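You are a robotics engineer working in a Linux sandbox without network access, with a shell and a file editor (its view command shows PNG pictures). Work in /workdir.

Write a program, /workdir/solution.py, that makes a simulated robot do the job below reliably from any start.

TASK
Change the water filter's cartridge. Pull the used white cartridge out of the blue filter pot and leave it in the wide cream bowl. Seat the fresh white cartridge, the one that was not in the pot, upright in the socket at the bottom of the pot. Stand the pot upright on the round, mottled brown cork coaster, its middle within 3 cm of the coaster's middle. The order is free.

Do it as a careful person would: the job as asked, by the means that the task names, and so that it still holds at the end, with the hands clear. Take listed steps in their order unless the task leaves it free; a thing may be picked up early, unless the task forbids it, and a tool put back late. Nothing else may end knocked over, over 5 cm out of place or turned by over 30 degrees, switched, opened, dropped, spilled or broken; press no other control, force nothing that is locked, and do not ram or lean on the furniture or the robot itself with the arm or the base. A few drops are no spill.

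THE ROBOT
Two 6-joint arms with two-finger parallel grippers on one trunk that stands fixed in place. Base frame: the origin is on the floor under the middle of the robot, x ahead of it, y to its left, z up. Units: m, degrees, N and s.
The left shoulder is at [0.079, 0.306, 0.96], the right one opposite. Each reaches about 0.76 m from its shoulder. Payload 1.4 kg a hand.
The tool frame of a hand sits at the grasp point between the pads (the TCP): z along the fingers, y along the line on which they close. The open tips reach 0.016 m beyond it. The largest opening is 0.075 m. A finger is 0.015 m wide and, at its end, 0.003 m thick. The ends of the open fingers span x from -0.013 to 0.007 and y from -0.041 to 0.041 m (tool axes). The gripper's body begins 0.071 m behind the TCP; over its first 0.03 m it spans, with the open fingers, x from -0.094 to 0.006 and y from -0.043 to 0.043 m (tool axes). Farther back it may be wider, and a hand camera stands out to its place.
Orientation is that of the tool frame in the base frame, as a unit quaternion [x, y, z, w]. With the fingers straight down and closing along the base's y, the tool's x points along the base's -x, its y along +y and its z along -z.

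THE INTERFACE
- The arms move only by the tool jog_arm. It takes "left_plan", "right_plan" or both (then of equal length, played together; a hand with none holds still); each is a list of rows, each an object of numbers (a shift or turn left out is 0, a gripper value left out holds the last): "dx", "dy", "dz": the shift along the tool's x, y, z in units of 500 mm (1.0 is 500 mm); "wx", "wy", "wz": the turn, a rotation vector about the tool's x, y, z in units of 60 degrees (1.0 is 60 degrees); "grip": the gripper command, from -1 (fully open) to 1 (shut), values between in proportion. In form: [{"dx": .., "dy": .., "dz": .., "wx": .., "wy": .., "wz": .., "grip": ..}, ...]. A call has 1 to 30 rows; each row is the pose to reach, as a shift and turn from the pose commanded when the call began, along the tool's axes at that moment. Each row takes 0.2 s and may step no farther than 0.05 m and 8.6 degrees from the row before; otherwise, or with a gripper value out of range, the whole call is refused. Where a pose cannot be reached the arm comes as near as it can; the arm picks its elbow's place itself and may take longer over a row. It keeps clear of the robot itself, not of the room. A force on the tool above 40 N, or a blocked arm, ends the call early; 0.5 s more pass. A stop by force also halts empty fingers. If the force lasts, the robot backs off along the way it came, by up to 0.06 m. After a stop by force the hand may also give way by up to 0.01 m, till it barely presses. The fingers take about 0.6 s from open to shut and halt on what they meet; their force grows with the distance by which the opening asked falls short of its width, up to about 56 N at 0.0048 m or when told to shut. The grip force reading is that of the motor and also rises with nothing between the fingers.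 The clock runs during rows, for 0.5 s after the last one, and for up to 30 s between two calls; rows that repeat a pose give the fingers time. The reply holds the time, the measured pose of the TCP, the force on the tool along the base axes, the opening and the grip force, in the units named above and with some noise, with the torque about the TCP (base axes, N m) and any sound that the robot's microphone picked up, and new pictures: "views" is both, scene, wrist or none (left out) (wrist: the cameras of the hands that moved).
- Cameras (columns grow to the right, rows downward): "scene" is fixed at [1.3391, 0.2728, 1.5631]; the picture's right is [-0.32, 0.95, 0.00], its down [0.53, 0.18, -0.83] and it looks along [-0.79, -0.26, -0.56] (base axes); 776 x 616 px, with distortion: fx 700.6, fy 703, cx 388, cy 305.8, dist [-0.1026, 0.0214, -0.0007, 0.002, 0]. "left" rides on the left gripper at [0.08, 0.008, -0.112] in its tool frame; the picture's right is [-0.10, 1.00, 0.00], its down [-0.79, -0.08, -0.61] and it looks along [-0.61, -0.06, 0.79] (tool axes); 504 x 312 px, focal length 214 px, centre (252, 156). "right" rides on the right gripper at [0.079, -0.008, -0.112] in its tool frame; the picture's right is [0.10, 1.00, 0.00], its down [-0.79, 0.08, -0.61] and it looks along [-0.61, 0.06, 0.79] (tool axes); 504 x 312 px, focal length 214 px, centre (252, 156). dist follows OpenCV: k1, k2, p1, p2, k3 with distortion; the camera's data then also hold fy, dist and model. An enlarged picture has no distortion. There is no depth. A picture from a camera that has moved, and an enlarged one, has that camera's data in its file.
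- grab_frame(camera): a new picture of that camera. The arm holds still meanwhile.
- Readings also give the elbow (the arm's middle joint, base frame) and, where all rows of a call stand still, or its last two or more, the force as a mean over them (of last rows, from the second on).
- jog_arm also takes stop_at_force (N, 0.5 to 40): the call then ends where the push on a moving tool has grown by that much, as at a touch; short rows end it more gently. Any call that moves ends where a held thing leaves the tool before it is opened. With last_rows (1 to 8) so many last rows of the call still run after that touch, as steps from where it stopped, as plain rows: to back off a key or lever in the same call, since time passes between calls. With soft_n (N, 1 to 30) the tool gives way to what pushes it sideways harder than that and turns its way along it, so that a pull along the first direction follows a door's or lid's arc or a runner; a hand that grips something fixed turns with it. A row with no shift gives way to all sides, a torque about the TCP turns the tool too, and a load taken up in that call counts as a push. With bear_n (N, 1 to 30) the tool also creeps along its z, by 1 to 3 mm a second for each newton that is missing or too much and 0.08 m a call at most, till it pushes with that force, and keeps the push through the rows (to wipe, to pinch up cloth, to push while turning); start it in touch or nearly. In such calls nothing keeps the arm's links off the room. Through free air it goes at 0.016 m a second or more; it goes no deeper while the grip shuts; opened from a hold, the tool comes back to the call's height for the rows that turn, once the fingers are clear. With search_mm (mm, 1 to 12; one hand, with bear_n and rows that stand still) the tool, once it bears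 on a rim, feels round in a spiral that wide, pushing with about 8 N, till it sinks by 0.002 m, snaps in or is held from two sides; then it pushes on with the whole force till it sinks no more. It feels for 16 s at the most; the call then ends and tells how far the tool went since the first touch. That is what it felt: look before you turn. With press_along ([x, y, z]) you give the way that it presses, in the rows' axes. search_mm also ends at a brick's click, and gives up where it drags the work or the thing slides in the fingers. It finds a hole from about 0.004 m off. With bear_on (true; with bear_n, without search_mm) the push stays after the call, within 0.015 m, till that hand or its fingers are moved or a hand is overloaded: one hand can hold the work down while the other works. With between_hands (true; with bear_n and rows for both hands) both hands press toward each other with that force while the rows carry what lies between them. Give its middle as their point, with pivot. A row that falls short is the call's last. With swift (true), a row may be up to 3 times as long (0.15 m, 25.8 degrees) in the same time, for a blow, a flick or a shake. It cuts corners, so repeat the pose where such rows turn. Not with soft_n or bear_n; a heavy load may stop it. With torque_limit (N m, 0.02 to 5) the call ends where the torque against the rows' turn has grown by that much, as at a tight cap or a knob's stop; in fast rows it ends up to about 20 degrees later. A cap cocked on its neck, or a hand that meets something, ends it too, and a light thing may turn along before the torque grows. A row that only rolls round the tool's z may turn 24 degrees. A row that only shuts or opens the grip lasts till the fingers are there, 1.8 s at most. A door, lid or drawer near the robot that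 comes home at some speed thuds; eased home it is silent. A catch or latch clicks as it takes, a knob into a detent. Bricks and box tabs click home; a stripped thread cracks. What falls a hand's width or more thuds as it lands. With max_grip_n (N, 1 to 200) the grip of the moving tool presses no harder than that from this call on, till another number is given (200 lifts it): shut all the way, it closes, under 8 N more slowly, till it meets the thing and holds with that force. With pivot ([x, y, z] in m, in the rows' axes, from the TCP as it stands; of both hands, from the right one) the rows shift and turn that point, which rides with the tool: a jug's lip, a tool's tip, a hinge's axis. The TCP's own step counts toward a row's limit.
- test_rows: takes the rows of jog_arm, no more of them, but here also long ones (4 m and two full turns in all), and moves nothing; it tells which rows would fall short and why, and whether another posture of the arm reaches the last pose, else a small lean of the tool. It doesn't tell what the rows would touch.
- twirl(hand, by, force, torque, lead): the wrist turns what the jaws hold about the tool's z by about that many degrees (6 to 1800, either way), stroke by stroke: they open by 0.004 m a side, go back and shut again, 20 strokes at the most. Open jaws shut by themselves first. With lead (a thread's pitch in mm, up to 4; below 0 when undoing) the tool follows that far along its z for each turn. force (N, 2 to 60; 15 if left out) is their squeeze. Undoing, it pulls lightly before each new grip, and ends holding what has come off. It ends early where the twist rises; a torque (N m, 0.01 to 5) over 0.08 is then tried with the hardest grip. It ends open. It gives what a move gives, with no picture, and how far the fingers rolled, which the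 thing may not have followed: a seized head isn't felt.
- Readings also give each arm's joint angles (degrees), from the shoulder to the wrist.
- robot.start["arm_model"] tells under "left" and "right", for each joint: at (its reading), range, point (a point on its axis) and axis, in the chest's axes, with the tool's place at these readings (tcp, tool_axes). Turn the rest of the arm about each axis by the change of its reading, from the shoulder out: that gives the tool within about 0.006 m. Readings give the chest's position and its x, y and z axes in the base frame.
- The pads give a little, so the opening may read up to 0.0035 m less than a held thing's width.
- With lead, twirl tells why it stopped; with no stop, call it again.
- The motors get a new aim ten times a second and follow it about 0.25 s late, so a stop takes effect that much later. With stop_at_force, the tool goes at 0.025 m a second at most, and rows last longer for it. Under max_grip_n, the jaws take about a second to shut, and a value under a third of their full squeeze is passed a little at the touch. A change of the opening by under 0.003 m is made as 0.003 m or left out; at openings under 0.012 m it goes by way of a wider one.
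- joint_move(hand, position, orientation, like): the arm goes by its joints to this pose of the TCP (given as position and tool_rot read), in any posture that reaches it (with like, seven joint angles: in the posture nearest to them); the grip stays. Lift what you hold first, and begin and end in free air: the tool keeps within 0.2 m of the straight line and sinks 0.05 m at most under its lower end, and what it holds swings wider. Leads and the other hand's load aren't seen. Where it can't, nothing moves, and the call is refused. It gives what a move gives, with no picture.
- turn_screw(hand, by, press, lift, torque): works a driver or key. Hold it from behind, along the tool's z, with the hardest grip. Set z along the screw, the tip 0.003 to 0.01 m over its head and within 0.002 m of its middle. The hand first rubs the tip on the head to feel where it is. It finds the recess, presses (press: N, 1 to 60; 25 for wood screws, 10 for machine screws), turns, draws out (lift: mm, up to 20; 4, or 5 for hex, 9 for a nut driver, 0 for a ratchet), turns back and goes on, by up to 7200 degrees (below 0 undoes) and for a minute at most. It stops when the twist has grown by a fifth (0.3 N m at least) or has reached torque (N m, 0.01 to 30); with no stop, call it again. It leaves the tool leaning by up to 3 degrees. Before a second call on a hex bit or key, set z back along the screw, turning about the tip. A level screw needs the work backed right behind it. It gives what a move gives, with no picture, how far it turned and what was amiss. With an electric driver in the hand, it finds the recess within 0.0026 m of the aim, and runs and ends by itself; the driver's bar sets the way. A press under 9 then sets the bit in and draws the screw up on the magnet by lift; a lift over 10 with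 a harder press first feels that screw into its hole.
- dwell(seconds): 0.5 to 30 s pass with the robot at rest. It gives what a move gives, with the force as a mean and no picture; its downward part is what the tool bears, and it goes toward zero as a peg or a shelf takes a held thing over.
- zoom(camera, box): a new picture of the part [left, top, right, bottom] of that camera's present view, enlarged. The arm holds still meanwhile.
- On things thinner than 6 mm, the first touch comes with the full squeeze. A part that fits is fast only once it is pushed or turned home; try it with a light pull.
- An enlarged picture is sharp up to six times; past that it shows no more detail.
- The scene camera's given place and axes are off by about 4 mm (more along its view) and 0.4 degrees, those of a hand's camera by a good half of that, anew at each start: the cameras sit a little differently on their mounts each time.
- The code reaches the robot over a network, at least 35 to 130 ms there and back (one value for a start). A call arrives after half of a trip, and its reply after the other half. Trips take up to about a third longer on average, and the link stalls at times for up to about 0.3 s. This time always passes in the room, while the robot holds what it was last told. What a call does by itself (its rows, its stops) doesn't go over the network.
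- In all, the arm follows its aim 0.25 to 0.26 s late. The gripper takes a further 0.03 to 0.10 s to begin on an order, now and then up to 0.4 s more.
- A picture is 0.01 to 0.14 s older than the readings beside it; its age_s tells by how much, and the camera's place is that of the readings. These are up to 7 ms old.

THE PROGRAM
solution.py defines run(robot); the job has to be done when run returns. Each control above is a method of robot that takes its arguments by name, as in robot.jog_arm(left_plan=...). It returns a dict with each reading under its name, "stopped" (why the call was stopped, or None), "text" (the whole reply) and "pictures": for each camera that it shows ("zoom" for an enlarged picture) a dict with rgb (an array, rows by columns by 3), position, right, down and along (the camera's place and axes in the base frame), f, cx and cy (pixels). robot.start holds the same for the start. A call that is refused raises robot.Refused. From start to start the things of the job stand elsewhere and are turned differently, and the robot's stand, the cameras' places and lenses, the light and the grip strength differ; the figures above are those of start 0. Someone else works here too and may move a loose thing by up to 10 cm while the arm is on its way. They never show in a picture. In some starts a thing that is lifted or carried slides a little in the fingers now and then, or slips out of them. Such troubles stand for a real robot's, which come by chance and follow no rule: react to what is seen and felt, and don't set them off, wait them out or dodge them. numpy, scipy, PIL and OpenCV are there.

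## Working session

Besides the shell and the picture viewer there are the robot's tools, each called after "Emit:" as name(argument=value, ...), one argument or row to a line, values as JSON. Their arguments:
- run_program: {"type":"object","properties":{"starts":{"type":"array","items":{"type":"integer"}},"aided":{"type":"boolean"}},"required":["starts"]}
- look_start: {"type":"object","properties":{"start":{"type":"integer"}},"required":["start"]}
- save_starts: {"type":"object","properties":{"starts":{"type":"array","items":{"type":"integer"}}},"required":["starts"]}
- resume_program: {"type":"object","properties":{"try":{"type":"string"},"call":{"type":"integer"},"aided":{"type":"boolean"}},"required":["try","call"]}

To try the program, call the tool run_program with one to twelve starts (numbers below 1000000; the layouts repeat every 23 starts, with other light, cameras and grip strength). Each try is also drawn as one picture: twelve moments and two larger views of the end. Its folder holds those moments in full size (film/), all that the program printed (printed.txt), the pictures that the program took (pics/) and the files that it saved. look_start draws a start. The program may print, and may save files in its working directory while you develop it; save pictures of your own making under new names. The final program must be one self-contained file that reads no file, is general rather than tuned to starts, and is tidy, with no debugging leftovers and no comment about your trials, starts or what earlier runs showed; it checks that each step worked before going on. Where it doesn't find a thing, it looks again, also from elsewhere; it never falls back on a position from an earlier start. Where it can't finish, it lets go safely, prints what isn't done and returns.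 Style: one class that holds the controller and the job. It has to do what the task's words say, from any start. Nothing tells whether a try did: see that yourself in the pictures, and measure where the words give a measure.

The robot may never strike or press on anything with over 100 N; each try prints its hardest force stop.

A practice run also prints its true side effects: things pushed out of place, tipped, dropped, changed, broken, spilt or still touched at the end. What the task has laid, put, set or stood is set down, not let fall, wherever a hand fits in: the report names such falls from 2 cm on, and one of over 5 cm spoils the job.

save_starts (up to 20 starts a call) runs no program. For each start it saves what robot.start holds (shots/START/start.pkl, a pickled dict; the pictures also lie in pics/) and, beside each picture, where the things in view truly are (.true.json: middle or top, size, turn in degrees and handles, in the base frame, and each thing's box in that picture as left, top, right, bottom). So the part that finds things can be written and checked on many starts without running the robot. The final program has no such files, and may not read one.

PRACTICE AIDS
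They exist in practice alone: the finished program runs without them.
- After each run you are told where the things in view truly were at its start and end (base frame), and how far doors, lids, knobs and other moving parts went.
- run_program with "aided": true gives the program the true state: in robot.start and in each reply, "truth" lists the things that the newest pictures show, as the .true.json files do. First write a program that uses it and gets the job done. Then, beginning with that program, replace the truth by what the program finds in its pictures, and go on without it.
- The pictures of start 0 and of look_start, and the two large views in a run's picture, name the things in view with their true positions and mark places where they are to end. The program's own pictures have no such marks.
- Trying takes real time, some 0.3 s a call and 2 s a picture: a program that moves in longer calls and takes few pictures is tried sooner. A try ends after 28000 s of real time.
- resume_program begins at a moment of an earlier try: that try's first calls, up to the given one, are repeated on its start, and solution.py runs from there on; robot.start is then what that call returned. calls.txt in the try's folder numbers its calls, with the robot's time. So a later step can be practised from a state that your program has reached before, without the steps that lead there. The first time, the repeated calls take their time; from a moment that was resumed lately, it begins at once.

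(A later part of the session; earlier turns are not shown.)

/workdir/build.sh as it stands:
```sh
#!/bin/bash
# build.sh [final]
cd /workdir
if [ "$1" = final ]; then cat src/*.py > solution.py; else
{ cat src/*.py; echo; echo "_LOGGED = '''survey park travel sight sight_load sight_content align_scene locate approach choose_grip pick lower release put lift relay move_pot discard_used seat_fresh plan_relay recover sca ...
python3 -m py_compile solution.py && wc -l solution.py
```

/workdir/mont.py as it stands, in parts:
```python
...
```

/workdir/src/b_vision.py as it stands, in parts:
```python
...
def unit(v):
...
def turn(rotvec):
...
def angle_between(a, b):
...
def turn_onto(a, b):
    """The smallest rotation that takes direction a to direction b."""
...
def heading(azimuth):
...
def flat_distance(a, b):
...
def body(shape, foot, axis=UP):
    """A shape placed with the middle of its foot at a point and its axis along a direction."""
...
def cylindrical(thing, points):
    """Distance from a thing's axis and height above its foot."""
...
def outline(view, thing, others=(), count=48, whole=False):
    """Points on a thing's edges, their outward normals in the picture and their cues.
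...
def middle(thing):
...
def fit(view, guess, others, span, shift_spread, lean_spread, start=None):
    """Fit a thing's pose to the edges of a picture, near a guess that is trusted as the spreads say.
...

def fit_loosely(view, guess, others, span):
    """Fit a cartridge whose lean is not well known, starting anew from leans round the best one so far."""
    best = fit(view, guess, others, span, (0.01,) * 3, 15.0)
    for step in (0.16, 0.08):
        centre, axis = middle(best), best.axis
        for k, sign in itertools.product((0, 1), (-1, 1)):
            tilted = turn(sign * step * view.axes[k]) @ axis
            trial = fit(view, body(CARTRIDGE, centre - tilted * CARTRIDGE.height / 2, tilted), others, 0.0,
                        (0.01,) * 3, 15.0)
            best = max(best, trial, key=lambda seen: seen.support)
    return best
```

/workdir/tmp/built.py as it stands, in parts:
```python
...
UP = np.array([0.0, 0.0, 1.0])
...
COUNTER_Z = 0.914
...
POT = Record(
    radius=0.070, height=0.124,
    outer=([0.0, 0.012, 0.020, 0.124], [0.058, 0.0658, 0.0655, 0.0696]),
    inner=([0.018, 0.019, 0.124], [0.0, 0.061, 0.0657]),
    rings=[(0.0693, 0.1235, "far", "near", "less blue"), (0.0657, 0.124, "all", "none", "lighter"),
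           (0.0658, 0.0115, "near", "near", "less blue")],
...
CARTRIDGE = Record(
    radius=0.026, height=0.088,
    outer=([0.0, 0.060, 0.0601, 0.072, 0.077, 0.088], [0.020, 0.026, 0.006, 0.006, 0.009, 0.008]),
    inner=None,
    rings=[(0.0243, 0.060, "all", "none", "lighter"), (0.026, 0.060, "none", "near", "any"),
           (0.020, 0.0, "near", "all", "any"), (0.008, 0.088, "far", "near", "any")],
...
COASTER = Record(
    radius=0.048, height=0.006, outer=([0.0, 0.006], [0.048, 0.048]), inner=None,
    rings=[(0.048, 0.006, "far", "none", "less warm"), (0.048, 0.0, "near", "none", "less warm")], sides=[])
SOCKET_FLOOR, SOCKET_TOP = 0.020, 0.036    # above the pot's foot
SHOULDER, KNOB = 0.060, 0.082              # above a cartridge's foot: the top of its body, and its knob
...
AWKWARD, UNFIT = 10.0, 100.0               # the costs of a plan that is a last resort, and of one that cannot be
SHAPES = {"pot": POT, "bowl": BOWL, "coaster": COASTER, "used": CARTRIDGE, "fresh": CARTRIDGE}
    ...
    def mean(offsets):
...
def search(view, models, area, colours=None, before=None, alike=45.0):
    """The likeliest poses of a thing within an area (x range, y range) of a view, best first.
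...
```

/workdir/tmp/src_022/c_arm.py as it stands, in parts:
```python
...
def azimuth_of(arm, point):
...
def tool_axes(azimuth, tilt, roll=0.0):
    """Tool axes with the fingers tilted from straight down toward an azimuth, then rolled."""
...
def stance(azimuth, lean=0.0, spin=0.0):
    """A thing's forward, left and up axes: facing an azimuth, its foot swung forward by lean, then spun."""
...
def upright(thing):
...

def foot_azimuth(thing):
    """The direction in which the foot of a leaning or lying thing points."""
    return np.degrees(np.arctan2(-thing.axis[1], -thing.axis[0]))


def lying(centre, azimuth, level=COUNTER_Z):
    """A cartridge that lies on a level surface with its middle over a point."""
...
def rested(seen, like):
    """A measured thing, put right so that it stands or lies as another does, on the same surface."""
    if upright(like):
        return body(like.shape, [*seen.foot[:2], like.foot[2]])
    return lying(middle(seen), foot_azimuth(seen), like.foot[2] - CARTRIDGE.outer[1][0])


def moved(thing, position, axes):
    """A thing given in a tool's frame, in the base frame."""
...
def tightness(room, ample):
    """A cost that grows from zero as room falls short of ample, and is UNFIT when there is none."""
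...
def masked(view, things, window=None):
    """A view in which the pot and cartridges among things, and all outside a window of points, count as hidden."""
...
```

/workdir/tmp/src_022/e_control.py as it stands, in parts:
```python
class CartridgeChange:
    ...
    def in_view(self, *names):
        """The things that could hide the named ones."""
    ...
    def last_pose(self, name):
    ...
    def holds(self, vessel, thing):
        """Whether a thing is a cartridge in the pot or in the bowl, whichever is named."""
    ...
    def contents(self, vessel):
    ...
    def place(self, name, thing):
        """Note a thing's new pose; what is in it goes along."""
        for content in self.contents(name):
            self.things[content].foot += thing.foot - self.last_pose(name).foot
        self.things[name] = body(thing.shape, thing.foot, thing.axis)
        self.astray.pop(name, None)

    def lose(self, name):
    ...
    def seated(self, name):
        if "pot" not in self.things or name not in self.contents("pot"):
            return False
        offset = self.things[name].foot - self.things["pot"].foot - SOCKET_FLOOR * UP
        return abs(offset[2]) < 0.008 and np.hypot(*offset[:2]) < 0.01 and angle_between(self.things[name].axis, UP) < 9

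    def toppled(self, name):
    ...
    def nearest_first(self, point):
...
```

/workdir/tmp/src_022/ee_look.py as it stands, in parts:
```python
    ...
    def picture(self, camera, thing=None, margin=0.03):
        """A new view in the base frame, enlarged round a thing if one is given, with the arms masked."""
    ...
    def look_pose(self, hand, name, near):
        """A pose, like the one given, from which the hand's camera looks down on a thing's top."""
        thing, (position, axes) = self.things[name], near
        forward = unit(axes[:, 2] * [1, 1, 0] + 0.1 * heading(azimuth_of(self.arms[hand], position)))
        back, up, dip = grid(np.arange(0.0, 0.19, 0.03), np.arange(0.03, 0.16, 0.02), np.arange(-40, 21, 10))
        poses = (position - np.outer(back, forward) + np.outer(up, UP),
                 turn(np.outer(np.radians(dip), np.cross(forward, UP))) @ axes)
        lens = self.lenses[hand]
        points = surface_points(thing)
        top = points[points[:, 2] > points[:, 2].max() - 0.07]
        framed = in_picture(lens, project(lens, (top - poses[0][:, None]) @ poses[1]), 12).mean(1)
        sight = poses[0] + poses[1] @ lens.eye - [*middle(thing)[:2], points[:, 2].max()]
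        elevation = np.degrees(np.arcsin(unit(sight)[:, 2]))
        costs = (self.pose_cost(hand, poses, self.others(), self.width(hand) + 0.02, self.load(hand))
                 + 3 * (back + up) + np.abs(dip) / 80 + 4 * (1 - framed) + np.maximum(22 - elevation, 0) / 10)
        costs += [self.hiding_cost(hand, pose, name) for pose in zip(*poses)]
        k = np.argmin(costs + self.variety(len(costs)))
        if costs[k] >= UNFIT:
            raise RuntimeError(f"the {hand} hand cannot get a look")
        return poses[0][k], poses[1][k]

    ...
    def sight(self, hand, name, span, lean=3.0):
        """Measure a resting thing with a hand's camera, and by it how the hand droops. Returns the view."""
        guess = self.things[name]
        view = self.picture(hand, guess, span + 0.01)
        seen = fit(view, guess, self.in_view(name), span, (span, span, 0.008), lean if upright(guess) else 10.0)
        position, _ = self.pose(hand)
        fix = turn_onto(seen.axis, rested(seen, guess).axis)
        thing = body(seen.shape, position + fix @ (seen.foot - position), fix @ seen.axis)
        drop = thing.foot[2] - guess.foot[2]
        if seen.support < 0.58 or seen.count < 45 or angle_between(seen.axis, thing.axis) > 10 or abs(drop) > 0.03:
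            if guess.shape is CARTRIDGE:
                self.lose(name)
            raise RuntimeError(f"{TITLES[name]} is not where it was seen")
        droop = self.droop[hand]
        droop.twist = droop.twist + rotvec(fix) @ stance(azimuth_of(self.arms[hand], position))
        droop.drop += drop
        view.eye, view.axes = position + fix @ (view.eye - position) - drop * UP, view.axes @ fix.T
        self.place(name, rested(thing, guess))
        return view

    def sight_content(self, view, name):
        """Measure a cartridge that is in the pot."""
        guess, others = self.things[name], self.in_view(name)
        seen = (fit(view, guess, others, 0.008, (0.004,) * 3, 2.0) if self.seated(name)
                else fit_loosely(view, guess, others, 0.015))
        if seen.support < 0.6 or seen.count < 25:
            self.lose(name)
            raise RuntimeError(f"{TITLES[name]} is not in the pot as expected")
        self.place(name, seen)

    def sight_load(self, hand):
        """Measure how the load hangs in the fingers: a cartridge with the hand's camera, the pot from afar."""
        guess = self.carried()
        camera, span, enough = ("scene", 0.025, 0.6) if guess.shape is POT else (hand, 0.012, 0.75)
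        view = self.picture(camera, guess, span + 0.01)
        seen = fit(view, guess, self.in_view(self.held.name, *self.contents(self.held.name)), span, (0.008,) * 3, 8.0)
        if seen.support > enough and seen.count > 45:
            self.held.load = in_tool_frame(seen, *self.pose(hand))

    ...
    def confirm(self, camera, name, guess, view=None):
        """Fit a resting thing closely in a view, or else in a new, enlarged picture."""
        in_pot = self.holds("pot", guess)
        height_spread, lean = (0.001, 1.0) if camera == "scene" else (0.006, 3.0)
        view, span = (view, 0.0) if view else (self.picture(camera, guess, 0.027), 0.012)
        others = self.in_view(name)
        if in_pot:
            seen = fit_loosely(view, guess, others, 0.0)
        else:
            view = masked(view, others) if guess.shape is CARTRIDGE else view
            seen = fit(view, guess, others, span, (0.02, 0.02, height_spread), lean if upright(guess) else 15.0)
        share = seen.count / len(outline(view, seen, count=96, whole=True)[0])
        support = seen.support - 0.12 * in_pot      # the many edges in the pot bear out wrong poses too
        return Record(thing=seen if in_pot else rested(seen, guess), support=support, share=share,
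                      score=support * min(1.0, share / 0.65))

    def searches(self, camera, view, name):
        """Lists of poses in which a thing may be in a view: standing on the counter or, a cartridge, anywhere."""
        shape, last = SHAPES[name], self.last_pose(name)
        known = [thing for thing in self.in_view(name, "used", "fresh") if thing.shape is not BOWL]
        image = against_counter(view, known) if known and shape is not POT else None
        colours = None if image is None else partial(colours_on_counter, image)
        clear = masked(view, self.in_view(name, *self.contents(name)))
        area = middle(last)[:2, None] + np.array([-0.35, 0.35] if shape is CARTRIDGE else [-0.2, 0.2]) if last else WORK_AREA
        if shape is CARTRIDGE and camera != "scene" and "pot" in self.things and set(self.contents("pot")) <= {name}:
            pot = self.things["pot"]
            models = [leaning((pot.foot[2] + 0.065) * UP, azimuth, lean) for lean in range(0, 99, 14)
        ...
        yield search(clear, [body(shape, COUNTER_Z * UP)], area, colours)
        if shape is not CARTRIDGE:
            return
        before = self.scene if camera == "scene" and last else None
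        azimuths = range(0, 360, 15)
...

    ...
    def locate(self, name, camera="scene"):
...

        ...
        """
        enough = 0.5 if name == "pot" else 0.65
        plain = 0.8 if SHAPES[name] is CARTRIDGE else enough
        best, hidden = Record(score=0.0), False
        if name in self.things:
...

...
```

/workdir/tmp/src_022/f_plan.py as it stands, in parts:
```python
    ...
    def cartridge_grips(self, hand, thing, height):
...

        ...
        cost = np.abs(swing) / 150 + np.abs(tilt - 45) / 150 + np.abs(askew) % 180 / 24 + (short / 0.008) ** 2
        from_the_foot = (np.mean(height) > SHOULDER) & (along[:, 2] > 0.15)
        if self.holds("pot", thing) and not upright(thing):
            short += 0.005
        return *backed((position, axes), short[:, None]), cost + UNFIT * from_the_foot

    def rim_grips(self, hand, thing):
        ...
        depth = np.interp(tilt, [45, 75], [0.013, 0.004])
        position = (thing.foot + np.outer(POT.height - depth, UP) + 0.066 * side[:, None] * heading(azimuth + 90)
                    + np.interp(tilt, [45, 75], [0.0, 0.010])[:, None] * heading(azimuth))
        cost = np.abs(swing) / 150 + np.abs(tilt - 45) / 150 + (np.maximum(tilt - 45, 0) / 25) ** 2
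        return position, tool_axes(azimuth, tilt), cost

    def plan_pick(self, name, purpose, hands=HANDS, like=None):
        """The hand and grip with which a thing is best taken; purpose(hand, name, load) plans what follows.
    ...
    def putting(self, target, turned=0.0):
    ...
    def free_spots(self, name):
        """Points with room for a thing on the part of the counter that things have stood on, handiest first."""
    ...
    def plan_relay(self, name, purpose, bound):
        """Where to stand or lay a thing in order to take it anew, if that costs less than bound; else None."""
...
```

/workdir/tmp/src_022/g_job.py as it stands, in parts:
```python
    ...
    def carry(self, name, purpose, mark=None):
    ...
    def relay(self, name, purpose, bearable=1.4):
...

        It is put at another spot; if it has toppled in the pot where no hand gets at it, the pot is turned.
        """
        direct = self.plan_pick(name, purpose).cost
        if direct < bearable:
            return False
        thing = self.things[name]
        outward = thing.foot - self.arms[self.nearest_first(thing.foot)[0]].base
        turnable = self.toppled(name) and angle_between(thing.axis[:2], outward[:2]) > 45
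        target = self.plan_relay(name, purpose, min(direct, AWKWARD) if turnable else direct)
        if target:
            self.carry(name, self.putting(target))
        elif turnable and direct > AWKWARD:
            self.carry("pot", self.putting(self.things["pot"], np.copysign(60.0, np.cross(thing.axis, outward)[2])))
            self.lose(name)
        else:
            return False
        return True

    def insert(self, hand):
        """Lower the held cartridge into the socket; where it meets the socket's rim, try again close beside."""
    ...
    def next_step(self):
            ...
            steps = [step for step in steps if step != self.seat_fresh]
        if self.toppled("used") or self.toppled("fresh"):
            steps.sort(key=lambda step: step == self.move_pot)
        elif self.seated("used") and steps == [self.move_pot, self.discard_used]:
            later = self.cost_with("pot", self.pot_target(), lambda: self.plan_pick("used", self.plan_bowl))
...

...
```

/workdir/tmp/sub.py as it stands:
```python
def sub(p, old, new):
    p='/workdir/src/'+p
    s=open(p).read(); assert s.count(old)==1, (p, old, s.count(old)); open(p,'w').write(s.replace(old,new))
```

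```bash
cd /workdir; python3 - <<'E'
import sys; sys.path.insert(0,'tmp')
from sub import sub
s=open('src/b_vision.py').read()
i=s.index('def fit_loosely')
s=s[:i]+'''def fit_hard(view, guess, others, span, shift_spread, lean_spread):
    """Fit a thing, and while its outline is not well borne out, start anew from poses round the best one so far."""
    best = fit(view, guess, others, span, shift_spread, lean_spread)
    for step in (0.16, 0.08):
        centre, axis = middle(best), best.axis
        starts = [(centre + sign * 0.1 * step * unit(centre - view.eye), axis) for sign in (-1, 1)]
        starts += [(centre, turn(sign * step * pivot) @ axis) for sign in (-1, 1) for pivot in view.axes[:2]]
        for centre, axis in starts if best.support < 0.9 and best.count > 20 else ():
            start = body(guess.shape, centre - axis * guess.shape.height / 2, axis)
            best = max(best, fit(view, guess, others, 0.0, shift_spread, lean_spread, start), key=lambda s: s.support)
    return best
'''
open('src/b_vision.py','w').write(s)

sub('c_arm.py','''def foot_azimuth(thing):''','''def plumb(thing):
    return thing.axis[2] > 0.998


def foot_azimuth(thing):''')
sub('c_arm.py','''    """A measured thing, put right so that it stands or lies as another does, on the same surface."""
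    if upright(like):
        return body(like.shape, [*seen.foot[:2], like.foot[2]])''','''    """A measured thing, put right so that it stands, leans or lies as another does, on the same surface."""
    if upright(like):
        return body(like.shape, [*seen.foot[:2], like.foot[2]], UP if plumb(like) else like.axis)''')

sub('e_control.py','''        for content in self.contents(name):
            self.things[content].foot += thing.foot - self.last_pose(name).foot
''','''        for content in self.contents(name):
            before, inner = self.last_pose(name), self.things[content]
            tip = turn_onto(before.axis, thing.axis)
            self.things[content] = moved(inner, thing.foot - tip @ before.foot, tip)
''')
sub('e_control.py','''        offset = self.things[name].foot - self.things["pot"].foot - SOCKET_FLOOR * UP
        return abs(offset[2]) < 0.008 and np.hypot(*offset[:2]) < 0.01 and angle_between(self.things[name].axis, UP) < 9
''','''        pot, thing = self.things["pot"], self.things[name]
        radius, height = cylindrical(pot, thing.foot)
        return radius < 0.01 and abs(height - SOCKET_FLOOR) < 0.008 and angle_between(thing.axis, pot.axis) < 9
''')

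sub('ee_look.py','''        elevation = np.degrees(np.arcsin(unit(sight)[:, 2]))''','''        elevation = np.degrees(np.arcsin(unit(sight) @ (thing.axis if upright(thing) else UP)))''')
sub('ee_look.py','''        seen = fit(view, guess, self.in_view(name), span, (span, span, 0.008), lean if upright(guess) else 10.0)''',
'''        seen = fit_hard(view, guess, self.in_view(name), span, (span, span, 0.008), lean if upright(guess) else 10.0)''')
sub('ee_look.py','''else fit_loosely(view, guess, others, 0.015))''','''else fit_hard(view, guess, others, 0.015, (0.01,) * 3, 15.0))''')
sub('ee_look.py','''        seen = fit(view, guess, self.in_view(self.held.name, *self.contents(self.held.name)), span, (0.008,) * 3, 8.0)''',
'''        others = self.in_view(self.held.name, *self.contents(self.held.name))
        seen = fit_hard(view, guess, others, span, (0.008,) * 3, 8.0)''')
sub('ee_look.py','''        in_pot = self.holds("pot", guess)
        height_spread, lean = (0.001, 1.0) if camera == "scene" else (0.006, 3.0)
        view, span = (view, 0.0) if view else (self.picture(camera, guess, 0.027), 0.012)
        others = self.in_view(name)
        if in_pot:
            seen = fit_loosely(view, guess, others, 0.0)
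        else:
            view = masked(view, others) if guess.shape is CARTRIDGE else view
            seen = fit(view, guess, others, span, (0.02, 0.02, height_spread), lean if upright(guess) else 15.0)
        share = seen.count / len(outline(view, seen, count=96, whole=True)[0])
        support = seen.support - 0.12 * in_pot      # the many edges in the pot bear out wrong poses too
        return Record(thing=seen if in_pot else rested(seen, guess), support=support, share=share,
                      score=support * min(1.0, share / 0.65))
''','''        in_pot, coaster, others = self.holds("pot", guess), self.last_pose("coaster"), self.in_view(name)
        if name == "pot" and coaster and flat_distance(guess.foot, coaster.foot) < COASTER.radius:
            guess = body(POT, [*guess.foot[:2], coaster.foot[2] + COASTER.height], guess.axis)
        height_spread, lean = (0.001, 1.0) if camera == "scene" else (0.006, 3.0)
        view, span = (view, 0.0) if view else (self.picture(camera, guess, 0.027), 0.012)
        if in_pot:
            thing = seen = fit_hard(view, guess, others, 0.0, (0.01,) * 3, 15.0)
        else:
            view = masked(view, others) if guess.shape is CARTRIDGE else view
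            seen = fit(view, guess, others, span, (0.02, 0.02, height_spread), lean if plumb(guess) else 15.0)
            thing = rested(seen, body(POT, guess.foot, seen.axis) if name == "pot" and not plumb(guess) else guess)
        share = seen.count / len(outline(view, seen, count=96, whole=True)[0])
        support = seen.support - 0.12 * in_pot      # the many edges in the pot bear out wrong poses too
        return Record(thing=thing, support=support, share=share, score=support * min(1.0, share / 0.65))
''')
sub('ee_look.py','''        """Lists of poses in which a thing may be in a view: standing on the counter or, a cartridge, anywhere."""''',
'''        """Lists of poses in which a thing may be in a view: standing or, after a fall, leaning or lying."""''')
sub('ee_look.py','''        if shape is not CARTRIDGE:
            return
''','''        if shape is POT and last:
            models = [body(POT, (COUNTER_Z + lean / 3000) * UP, stance(azimuth, lean)[:, 2])
                      for lean in (8, 16) for azimuth in range(0, 360, 30)]
            yield search(clear, models, last.foot[:2, None] + [-0.1, 0.1], alike=10.0)
        if shape is not CARTRIDGE:
            return
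''')
sub('ee_look.py','''        plain = 0.8 if SHAPES[name] is CARTRIDGE else enough
''','''        plain = 0.8 if SHAPES[name] is CARTRIDGE else 0.7
''')

sub('f_plan.py','''        from_the_foot = (np.mean(height) > SHOULDER) & (along[:, 2] > 0.15)
''','''        if np.mean(height) > SHOULDER:      # the fingers have to pass the cartridge's body, on their wide or slim side
            along = thing.axis @ axes
            cost += tightness(np.where(along[:, 0] < 0, 0.4, 0.2) - along[:, 2], 0.25 * (not upright(thing)) + 0.01)
''')
sub('f_plan.py','''cost + UNFIT * from_the_foot''','''cost''')
sub('f_plan.py','''        position = (thing.foot + np.outer(POT.height - depth, UP) + 0.066 * side[:, None] * heading(azimuth + 90)
                    + np.interp(tilt, [45, 75], [0.0, 0.010])[:, None] * heading(azimuth))
''','''        offset = (np.outer(POT.height - depth, UP) + 0.066 * side[:, None] * heading(azimuth + 90)
                  + np.interp(tilt, [45, 75], [0.0, 0.010])[:, None] * heading(azimuth))
        tip = turn_onto(UP, thing.axis)
''')
sub('f_plan.py','''        return position, tool_axes(azimuth, tilt), cost''','''        return thing.foot + offset @ tip.T, tip @ tool_axes(azimuth, tilt), cost''')

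sub('g_job.py','''        It is put at another spot; if it has toppled in the pot where no hand gets at it, the pot is turned.
        """
        direct = self.plan_pick(name, purpose).cost
        if direct < bearable:
            return False
        thing = self.things[name]
        outward = thing.foot - self.arms[self.nearest_first(thing.foot)[0]].base
        turnable = self.toppled(name) and angle_between(thing.axis[:2], outward[:2]) > 45
        target = self.plan_relay(name, purpose, min(direct, AWKWARD) if turnable else direct)
        if target:
            self.carry(name, self.putting(target))
        elif turnable and direct > AWKWARD:
            self.carry("pot", self.putting(self.things["pot"], np.copysign(60.0, np.cross(thing.axis, outward)[2])))
            self.lose(name)
        else:
            return False
        return True
''','''        It is put at another spot. If it has toppled in the pot where no hand gets at it, the pot is turned
        so that the knob points away from the arm, or else brought nearer.
        """
        direct = self.plan_pick(name, purpose).cost
        if direct < bearable:
            return False
        target = self.plan_relay(name, purpose, min(direct, AWKWARD) if self.toppled(name) else direct)
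        if target:
            self.carry(name, self.putting(target))
        elif self.toppled(name) and direct > AWKWARD:
            pot = self.things["pot"]
            outward = azimuth_of(self.arms[self.nearest_first(pot.foot)[0]], pot.foot)
            askew = (outward - foot_azimuth(self.things[name])) % 360 - 180
            spots = [] if abs(askew) > 45 else self.free_spots("pot")
            self.carry("pot", self.putting(body(POT, spots[0]) if len(spots) else pot, np.clip(askew, -60, 60)))
            self.lose(name)
        else:
            return False
        return True
''')
sub('g_job.py','''        elif self.seated("used") and steps == [self.move_pot, self.discard_used]:''','''        elif self.seated("used") and plumb(self.things["pot"]) and steps == [self.move_pot, self.discard_used]:''')
sub('g_job.py','''        if self.toppled("used") or self.toppled("fresh"):
            steps.sort(key=lambda step: step == self.move_pot)
        elif''','''        if self.toppled("used") or self.toppled("fresh"):
            steps.sort(key=lambda step: (step == self.move_pot) == plumb(self.things["pot"]))
        elif''')
E
grep -n "toppled(" src/*.py; timeout 500 python3 t14.py 38 43 29 32 37 42
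```

```text
src/e_control.py:103:    def toppled(self, name):
src/g_job.py:16:        if self.toppled(name):
src/g_job.py:138:        target = self.plan_relay(name, purpose, min(direct, AWKWARD) if self.toppled(name) else direct)
src/g_job.py:141:        elif self.toppled(name) and direct > AWKWARD:
src/g_job.py:241:        if self.toppled("used") or self.toppled("fresh"):
38 r=0.49,0.59 lean 52    1.9kl   2.7kl     --      --      --      --    2.2kl   1.8kl
38 r=0.49,0.59 lean 95      --      --      --      --      --      --      --      -- 
43 r=0.35,0.61 lean 52    1.4kl   1.7kl  52.7kl  55.3kl  55.2kl  57.0kl   1.7kl   1.5kl
43 r=0.35,0.61 lean 95   56.8wl  57.1wl     --      --      --      --   57.4wl  57.0wl
29 r=0.47,0.62 lean 52    1.7kl   2.1kl     --      --      --      --    2.4kl   1.8kl
29 r=0.47,0.62 lean 95    5.2wl     --      --      --      --      --    5.9wl   5.1wl
32 r=0.42,0.61 lean 52    1.3kl   2.0kl     --      --      --      --    2.1kl   1.4kl
32 r=0.42,0.61 lean 95      --      --      --      --      --      --      --      -- 
37 r=0.51,0.51 lean 52    2.2kl   2.4kr   2.9kr     --      --      --    2.5kl   2.0kl
37 r=0.51,0.51 lean 95    5.7wl     --      --      --      --      --    6.2wl   5.0wl
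42 r=0.42,0.55 lean 52    1.5kr   1.4kr   1.8kr     --      --      --    3.7kl   2.1kr
42 r=0.42,0.55 lean 95      --      --      --      --      --      --      --      -- 
```

```bash
cd /workdir; cat mkexp.py; python3 tmp/mkstate.py 022_start29 31; sed -i 's/^    try:/    me.place("pot", body(POT, [0.51, 0.095, COUNTER_Z]))\n    try:/' tmp/e_state.py; echo "LIMIT = 250" >> tmp/e_state.py; cat tmp/e_state.py | cut -c1-200; python3 mkexp.py 022_start29 tmp/e_state.py && ./build.sh tmp/exp.py; sed -n 28,34p runs/022_start29/calls.txt | cut -c1-120; grep -h "truth filter cartridge.*tilt': [1-9][0-9]" runs/022_*/log.txt | awk '{print $NF}' | uniq -c
```

```text
"""mkexp.py run body.py : experiment that embeds the start data of a run"""
import sys, pickle, base64, zlib, numpy as np
st, calls = pickle.load(open(f'runs/{sys.argv[1]}/calls.pkl','rb'))
st = dict(st); st.pop('truth', None)
st['pictures'] = {k: {a: (b if a != 'rgb' else np.asarray(b).shape) for a, b in p.items()} for k, p in st['pictures'].items()}
blob = base64.b64encode(zlib.compress(repr(st).encode())).decode()
open('tmp/exp.py','w').write(f'''
import base64 as _b, zlib as _z
def resumed(robot):
    st = eval(_z.decompress(_b.b64decode("{blob}")).decode(), {{"array": np.array, "np": np}})
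    for p in st["pictures"].values(): p["rgb"] = np.zeros(p["rgb"], np.uint8)
    r = _Robot(robot); now = r.start; r.start = st
    me = CartridgeChange(r)
    me.reading = {{**st, **now}}
    me.aims = {{hand: me.read_pose(hand) for hand in HANDS}}
    return me
''' + open(sys.argv[2]).read())
1840 solution.py

def run(robot):
    me = resumed(robot)
    me.things = {n: body(SHAPES[n], *v) for n, v in {'pot': ([0.534, -0.0442, 0.914], [0.0, 0.0, 1.0]), 'bowl': ([0.7686, 0.2695, 0.914], [0.0, 0.0, 1.0]), 'coaster': ([0.4957, 0.1436, 0.914], [0.0, 0
    for n, v in {'pot': ([0.5342, -0.044, 0.914], [0.0, 0.0, 1.0]), 'bowl': ([0.7687, 0.2696, 0.914], [0.0, 0.0, 1.0]), 'coaster': ([0.4957, 0.1436, 0.914], [0.0, 0.0, 1.0]), 'fresh': ([0.7107, -0.152
        me.ground += list((np.array(v[0]) + circle(SHAPES[n].outer[1][0], 0.0))[:, :2])
    for n in []: me.lose(n)
    me.place("pot", body(POT, [0.51, 0.095, COUNTER_Z]))
    try:
        me.run()
    except Exception:
        print(_tb.format_exc()[-900:])
LIMIT = 250
1842 solution.py
28 37.4 s jog_arm
29 38.6 s jog_arm
30 38.7 s zoom
31 41.6 s jog_arm
32 45.3 s jog_arm
33 45.4 s zoom
34 45.7 s grab_frame
      8 17}
      1 11}
      1 16}
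      2 15}
      1 10}
      2 52}
      1 46}
      1 12}
      1 13}
      1 10}
      3 54}
      1 46}
      1 87}
      2 84}
      9 54}
      1 19}
      2 50}
      1 44}
      1 12}
      1 11}
      9 53}
      1 12}
      1 84}
      1 85}
      2 84}
      1 83}
      2 52}
      1 51}
      1 10}
      1 12}
```

Emit:
resume_program(
  try="022_start29",
  call=31,
  aided=true,
)

```text
start 29: the program ran to its end; ended at 327 s after 195 calls; force stops 0; side effects: none; picture: runs/023_start29/film.png
truly, at the start (base frame, m): filter cartridge middle [0.539, -0.05, 0.978], turned -90.0 degrees; stoneware fruit bowl middle [0.772, 0.264, 0.948], turned 170.0 degrees; filter cartridge middle [0.715, -0.159, 0.958], turned -168.0 degrees; cartridge seat in the filter pot top [0.539, -0.05, 0.933], turned -90.0 degrees; water filter pot middle [0.539, -0.05, 0.976], turned -90.0 degrees; cork coaster middle [0.502, 0.138, 0.917], turned 116.0 degrees
truly, at the end (base frame, m): filter cartridge middle [0.719, 0.252, 0.964], turned -41.0 degrees; stoneware fruit bowl middle [0.772, 0.264, 0.948], turned 170.0 degrees; filter cartridge middle [0.504, 0.133, 0.984], turned -136.0 degrees; cartridge seat in the filter pot top [0.502, 0.133, 0.939], turned -92.0 degrees; water filter pot middle [0.502, 0.133, 0.982], turned -92.0 degrees
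truly, parts that move: island top drawer slides from 0 (shut) to 440 (open) mm: 0 at the start, 0 to 0 on the way, 0 at the end
Trouble: the pot slipped out of the fingers.
Trouble: the used cartridge is not in the pot as expected.
The job is done.
```

```bash
cd /workdir; grep "fit\|! \|known pot\|known used\|truth water\|> move\|> disc\|> seat\|> scan\|< sight" runs/023_start29/log.txt | sed 's/^ *//; s/  */ /g; s/cpu.*//' | cut -c1-170 | head -64
```

```text
fit[1] pot d=[26.8357 13.8507 -0.1654] lean=1.8 sup=0.19 n=220
fit[2] pot d=[3.018 1.9781 0.8341] lean=0.4 sup=0.78 n=218
fit[3] bowl d=[-0.6397 -0.322 0.6839] lean=0.4 sup=0.92 n=95
fit[4] coaster d=[ 0.2067 -0.1423 0.0031] lean=0.1 sup=0.92 n=41
fit[5] used d=[ 0.0271 0.0688 -0.4887] lean=0.7 sup=0.95 n=189
known pot <[0.5327 0.1187 0.92 ] [ 0.2525 -0.1697 0.9526]>
known used <[0.5377 0.1153 0.9391] [ 0.2525 -0.1697 0.9526]>
truth water filter pot [0.554, 0.103, 0.98] [0.892, 1.068] {'tilt': 17}
> move_pot
fit[6] pot d=[ 21.1056 -20.7907 8.5837] lean=3.7 sup=0.84 n=185
< sight view drop=7.7 twist=[-1.8059 4.1818 0.6652] thing=<[0.54 0.0987 0.92 ] [ 0.2525 -0.1697 0.9526]> 
fit[7] pot d=[-7.3494 19.9354 0.7807] lean=0.0 sup=0.78 n=216
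fit[8] pot d=[2.8089 2.0682 2.6572] lean=0.1 sup=0.80 n=179
< sight view drop=9.9 twist=[-1.7625 4.296 0.6538] thing=<[0.5436 0.1004 0.92 ] [ 0.2525 -0.1697 0.9526]> 
fit[9] pot d=[ 19.7163 -16.7346 -29.2155] lean=4.0 sup=0.75 n=213
< sight_load None load=<[0.0947 0.0599 0.1018] [-0.7868 0.0525 -0.615 ]> knob=[30.2127 64.1643 51.4005] world=<[0.5406 0.0972 0.9229] [ 0.2426 -0.1104 0.9638]> 
truth water filter pot [0.551, 0.103, 0.98] [0.897, 1.063] {'tilt': 15}
! travel: RuntimeError('the pot slipped out of the fingers')
! put: RuntimeError('the pot slipped out of the fingers')
! carry: RuntimeError('the pot slipped out of the fingers')
! move_pot: RuntimeError('the pot slipped out of the fingers')
fit[10] pot d=[-18.6554 -5.7581 0.0607] lean=0.2 sup=0.07 n=220
fit[11] pot d=[3.9383 3.1952 1.6647] lean=0.6 sup=0.85 n=214
fit[12] bowl d=[ 0.125 -0.0123 0.6922] lean=0.4 sup=0.93 n=95
fit[13] coaster d=[-3.9485 1.5341 0.0127] lean=0.1 sup=0.94 n=48
fit[14] used d=[-0.0006 -0.0064 -0.4887] lean=0.7 sup=0.94 n=189
known pot <[0.5311 0.0915 0.92 ] [ 0.2315 -0.2104 0.9498]>
known used <[0.5357 0.0873 0.939 ] [ 0.2315 -0.2104 0.9498]>
truth water filter pot [0.543, 0.092, 0.98] [0.891, 1.068] {'tilt': 18}
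> move_pot
fit[15] pot d=[-5.3691 7.7104 2.977 ] lean=0.7 sup=0.81 n=160
< sight view drop=13.4 twist=[-2.4596 4.1784 0.8491] thing=<[0.5254 0.0965 0.92 ] [ 0.2315 -0.2104 0.9498]> 
fit[16] pot d=[ 2.7246 2.2206 -1.7742] lean=0.3 sup=0.92 n=184
< sight view drop=11.5 twist=[-2.2261 4.0062 0.756 ] thing=<[0.5288 0.0992 0.92 ] [ 0.2315 -0.2104 0.9498]> 
fit[17] pot d=[10.3474 0.2663 -5.2379] lean=3.6 sup=0.81 n=169
< sight_load None load=<[ 0.0892 -0.0641 0.0741] [-0.8065 -0.0618 -0.588 ]> knob=[ 23.0722 -69.1242 25.864 ] world=<[0.5282 0.1007 0.9393] [ 0.2103 -0.2675 0.9403]> 
truth water filter pot [0.537, 0.098, 0.996] [0.905, 1.087] {'tilt': 20}
fit[18] coaster d=[-4.2992 1.7625 -0.034 ] lean=0.2 sup=1.00 n=43
fit[19] pot d=[ 1.5171 -2.3732 -4.1971] lean=0.4 sup=0.69 n=191
< sight_load None load=<[ 0.0913 -0.0655 0.0785] [-0.8105 -0.0619 -0.5825]> knob=[ 24.8093 -70.5354 30.7144] world=<[0.5007 0.1223 0.9424] [ 0.0262 -0.0032 0.9997]> 
truth water filter pot [0.498, 0.135, 1.002] [0.938, 1.065] {'tilt': 1}
fit[20] pot d=[-0.3293 -1.5934 1.0695] lean=0.5 sup=0.80 n=220
fit[21] bowl d=[0.0453 0.0925 0.7434] lean=0.3 sup=0.91 n=95
fit[22] coaster d=[0. 0. 0.] lean=0.0 sup=0.00 n=0
fit[23] used d=[ 0.0049 0.0093 -0.4824] lean=0.7 sup=0.95 n=189
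known pot <[0.5048 0.1214 0.92 ] [0. 0. 1.]>
known used <[0.5048 0.1214 0.94 ] [0. 0. 1.]>
truth water filter pot [0.503, 0.135, 0.982] [0.92, 1.044] {'tilt': 0}
> discard_used
fit[24] pot d=[-1.3591 4.0789 -0.0866] lean=0.9 sup=0.87 n=174
< sight view drop=11.4 twist=[-1.3743 4.0438 0.756 ] thing=<[0.5042 0.1279 0.92 ] [0. 0. 1.]> 
fit[25] used d=[-1.9936 4.6092 -6.2699] lean=1.1 sup=0.31 n=57
! sight_content: RuntimeError('the used cartridge is not in the pot as expected')
! approach: RuntimeError('the used cartridge is not in the pot as expected')
! pick: RuntimeError('the used cartridge is not in the pot as expected')
! carry: RuntimeError('the used cartridge is not in the pot as expected')
! discard_used: RuntimeError('the used cartridge is not in the pot as expected')
> scan_pot used
fit[26] pot d=[ 0.5665 -6.4595 1.1191] lean=0.5 sup=0.81 n=220
> scan used points
fit[27] pot d=[-12.6249 1.2157 -0.0435] lean=2.2 sup=0.97 n=222
< sight view drop=13.4 twist=[0.0315 2.3127 0.756 ] thing=<[0.5027 0.1246 0.92 ] [0. 0. 1.]> 
fit[28] used d=[ 4.3917 0.9189 -4.4476] lean=6.8 sup=0.51 n=54
fit[29] used d=[ 0.1566 -0.4452 5.2246] lean=7.0 sup=0.68 n=102
```

```bash
cd /workdir; grep "fit\|! \|known pot\|known used\|truth water\|truth filter cartridge \|> move\|> disc\|> seat\|> scan\|< sight" runs/023_start29/log.txt | sed 's/^ *//; s/  */ /g; s/cpu.*//' | cut -c1-170 | sed -n '/fit.24/,/fit.45/p' | grep -v "^!"; python3 mont.py tmp/m.png 3 500 runs/023_start29/fit_009.jpg runs/023_start29/fit_025.jpg runs/023_start29/fit_027.jpg runs/023_start29/fit_028.jpg runs/023_start29/fit_029.jpg runs/023_start29/fit_030.jpg
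```

```text
fit[24] pot d=[-1.3591 4.0789 -0.0866] lean=0.9 sup=0.87 n=174
< sight view drop=11.4 twist=[-1.3743 4.0438 0.756 ] thing=<[0.5042 0.1279 0.92 ] [0. 0. 1.]> 
fit[25] used d=[-1.9936 4.6092 -6.2699] lean=1.1 sup=0.31 n=57
> scan_pot used
fit[26] pot d=[ 0.5665 -6.4595 1.1191] lean=0.5 sup=0.81 n=220
> scan used points
fit[27] pot d=[-12.6249 1.2157 -0.0435] lean=2.2 sup=0.97 n=222
< sight view drop=13.4 twist=[0.0315 2.3127 0.756 ] thing=<[0.5027 0.1246 0.92 ] [0. 0. 1.]> 
fit[28] used d=[ 4.3917 0.9189 -4.4476] lean=6.8 sup=0.51 n=54
fit[29] used d=[ 0.1566 -0.4452 5.2246] lean=7.0 sup=0.68 n=102
fit[30] used d=[ 4.3331 -3.1629 -8.8817] lean=11.8 sup=0.78 n=87
fit[31] pot d=[ 2.0464 -3.15 1.0994] lean=0.5 sup=0.81 n=220
fit[32] bowl d=[0.0092 0.0287 0.7444] lean=0.3 sup=0.91 n=95
fit[33] coaster d=[0. 0. 0.] lean=0.0 sup=0.00 n=0
fit[34] used d=[-0.0105 -0.0231 -0.4888] lean=0.6 sup=0.94 n=189
known pot <[0.5048 0.1215 0.92 ] [0. 0. 1.]>
known used <[0.4957 0.1293 0.9553] [ 0.6113 -0.4819 0.6278]>
truth filter cartridge [0.52, 0.123, 0.983] [0.927, 1.039] {'tilt': 51}
truth water filter pot [0.503, 0.135, 0.982] [0.92, 1.044] {'tilt': 0}
> discard_used
fit[35] pot d=[-3.1197 7.7078 -2.5427] lean=0.1 sup=0.96 n=188
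< sight view drop=10.8 twist=[-0.0415 2.3044 0.756 ] thing=<[0.5015 0.1288 0.92 ] [0. 0. 1.]> 
fit[36] used d=[-5.0893 1.0935 7.7173] lean=4.4 sup=0.74 n=191
fit[37] pot d=[10.2395 -0.0462 -3.4718] lean=1.7 sup=0.83 n=133
< sight view drop=7.6 twist=[-0.4778 3.8985 0.756 ] thing=<[0.5079 0.1293 0.92 ] [0. 0. 1.]> 
fit[38] used d=[ 4.2346 -3.1068 -2.1444] lean=3.2 sup=0.98 n=149
< sight_load None load=<[ 0.0736 -0.0009 0.0157] [-0.999 0.0124 -0.0438]> knob=[-8.3587 0.1658 12.0775] world=<[0.4893 0.1463 1.062 ] [ 0.5526 -0.4219 0.7188]> 
truth filter cartridge [0.511, 0.131, 1.088] [1.031, 1.145] {'tilt': 42}
truth water filter pot [0.502, 0.133, 0.982] [0.92, 1.044] {'tilt': 0}
fit[39] bowl d=[0.4624 0.1025 0.9507] lean=0.3 sup=0.81 n=89
fit[40] used d=[-2.8698 12.9649 4.7609] lean=1.1 sup=0.21 n=35
< sight_load None load=<[ 0.0736 -0.0009 0.0157] [-0.999 0.0124 -0.0438]> knob=[-8.3587 0.1658 12.0775] world=<[0.7145 0.2532 0.95 ] [ 0.213 -0.0089 0.977 ]> 
truth filter cartridge [0.728, 0.25, 0.98] [0.93, 1.03] {'tilt': 11}
fit[41] pot d=[-3.9025 -9.9695 1.0559] lean=0.4 sup=0.85 n=220
fit[42] bowl d=[-0.2771 0.0278 0.9406] lean=0.3 sup=0.92 n=95
fit[43] coaster d=[0. 0. 0.] lean=0.0 sup=0.00 n=0
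fit[44] used d=[ 0.0113 0.0267 -0.4841] lean=0.7 sup=0.94 n=189
fit[45] used d=[ 4.4516 -14.9973 -0.4632] lean=0.4 sup=0.95 n=189
```

View /workdir/tmp/m.png

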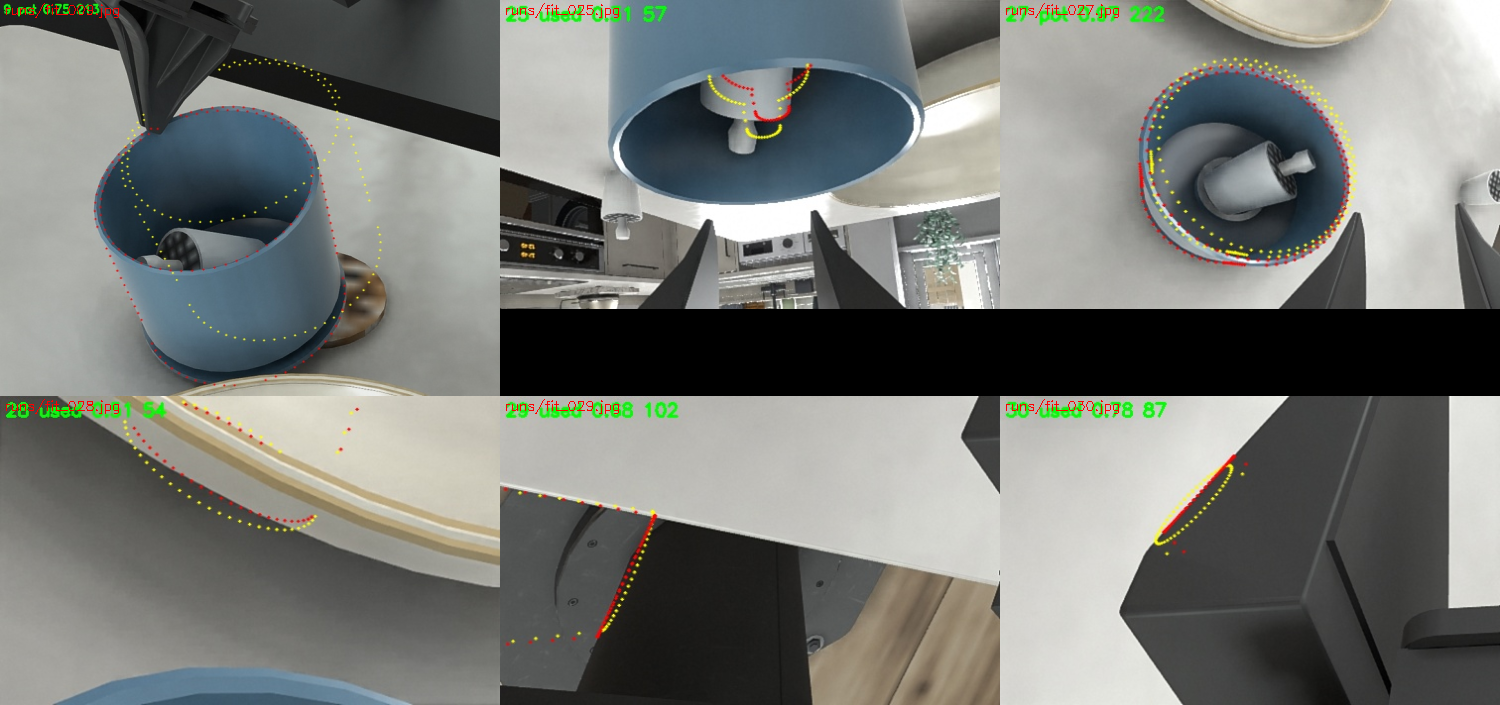

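```bash
cd /workdir; python3 - <<'E'
import sys; sys.path.insert(0,'tmp')
from sub import sub
sub('ee_look.py','''        return Record(thing=thing, support=support, share=share, score=support * min(1.0, share / 0.65))
''','''        ample = 0.65 if in_pot or camera == "scene" else 0.85
        return Record(thing=thing, support=support, share=share, score=support * min(1.0, share / ample))
''')
E
./build.sh tmp/drop.py
```

```text
1839 solution.py
```

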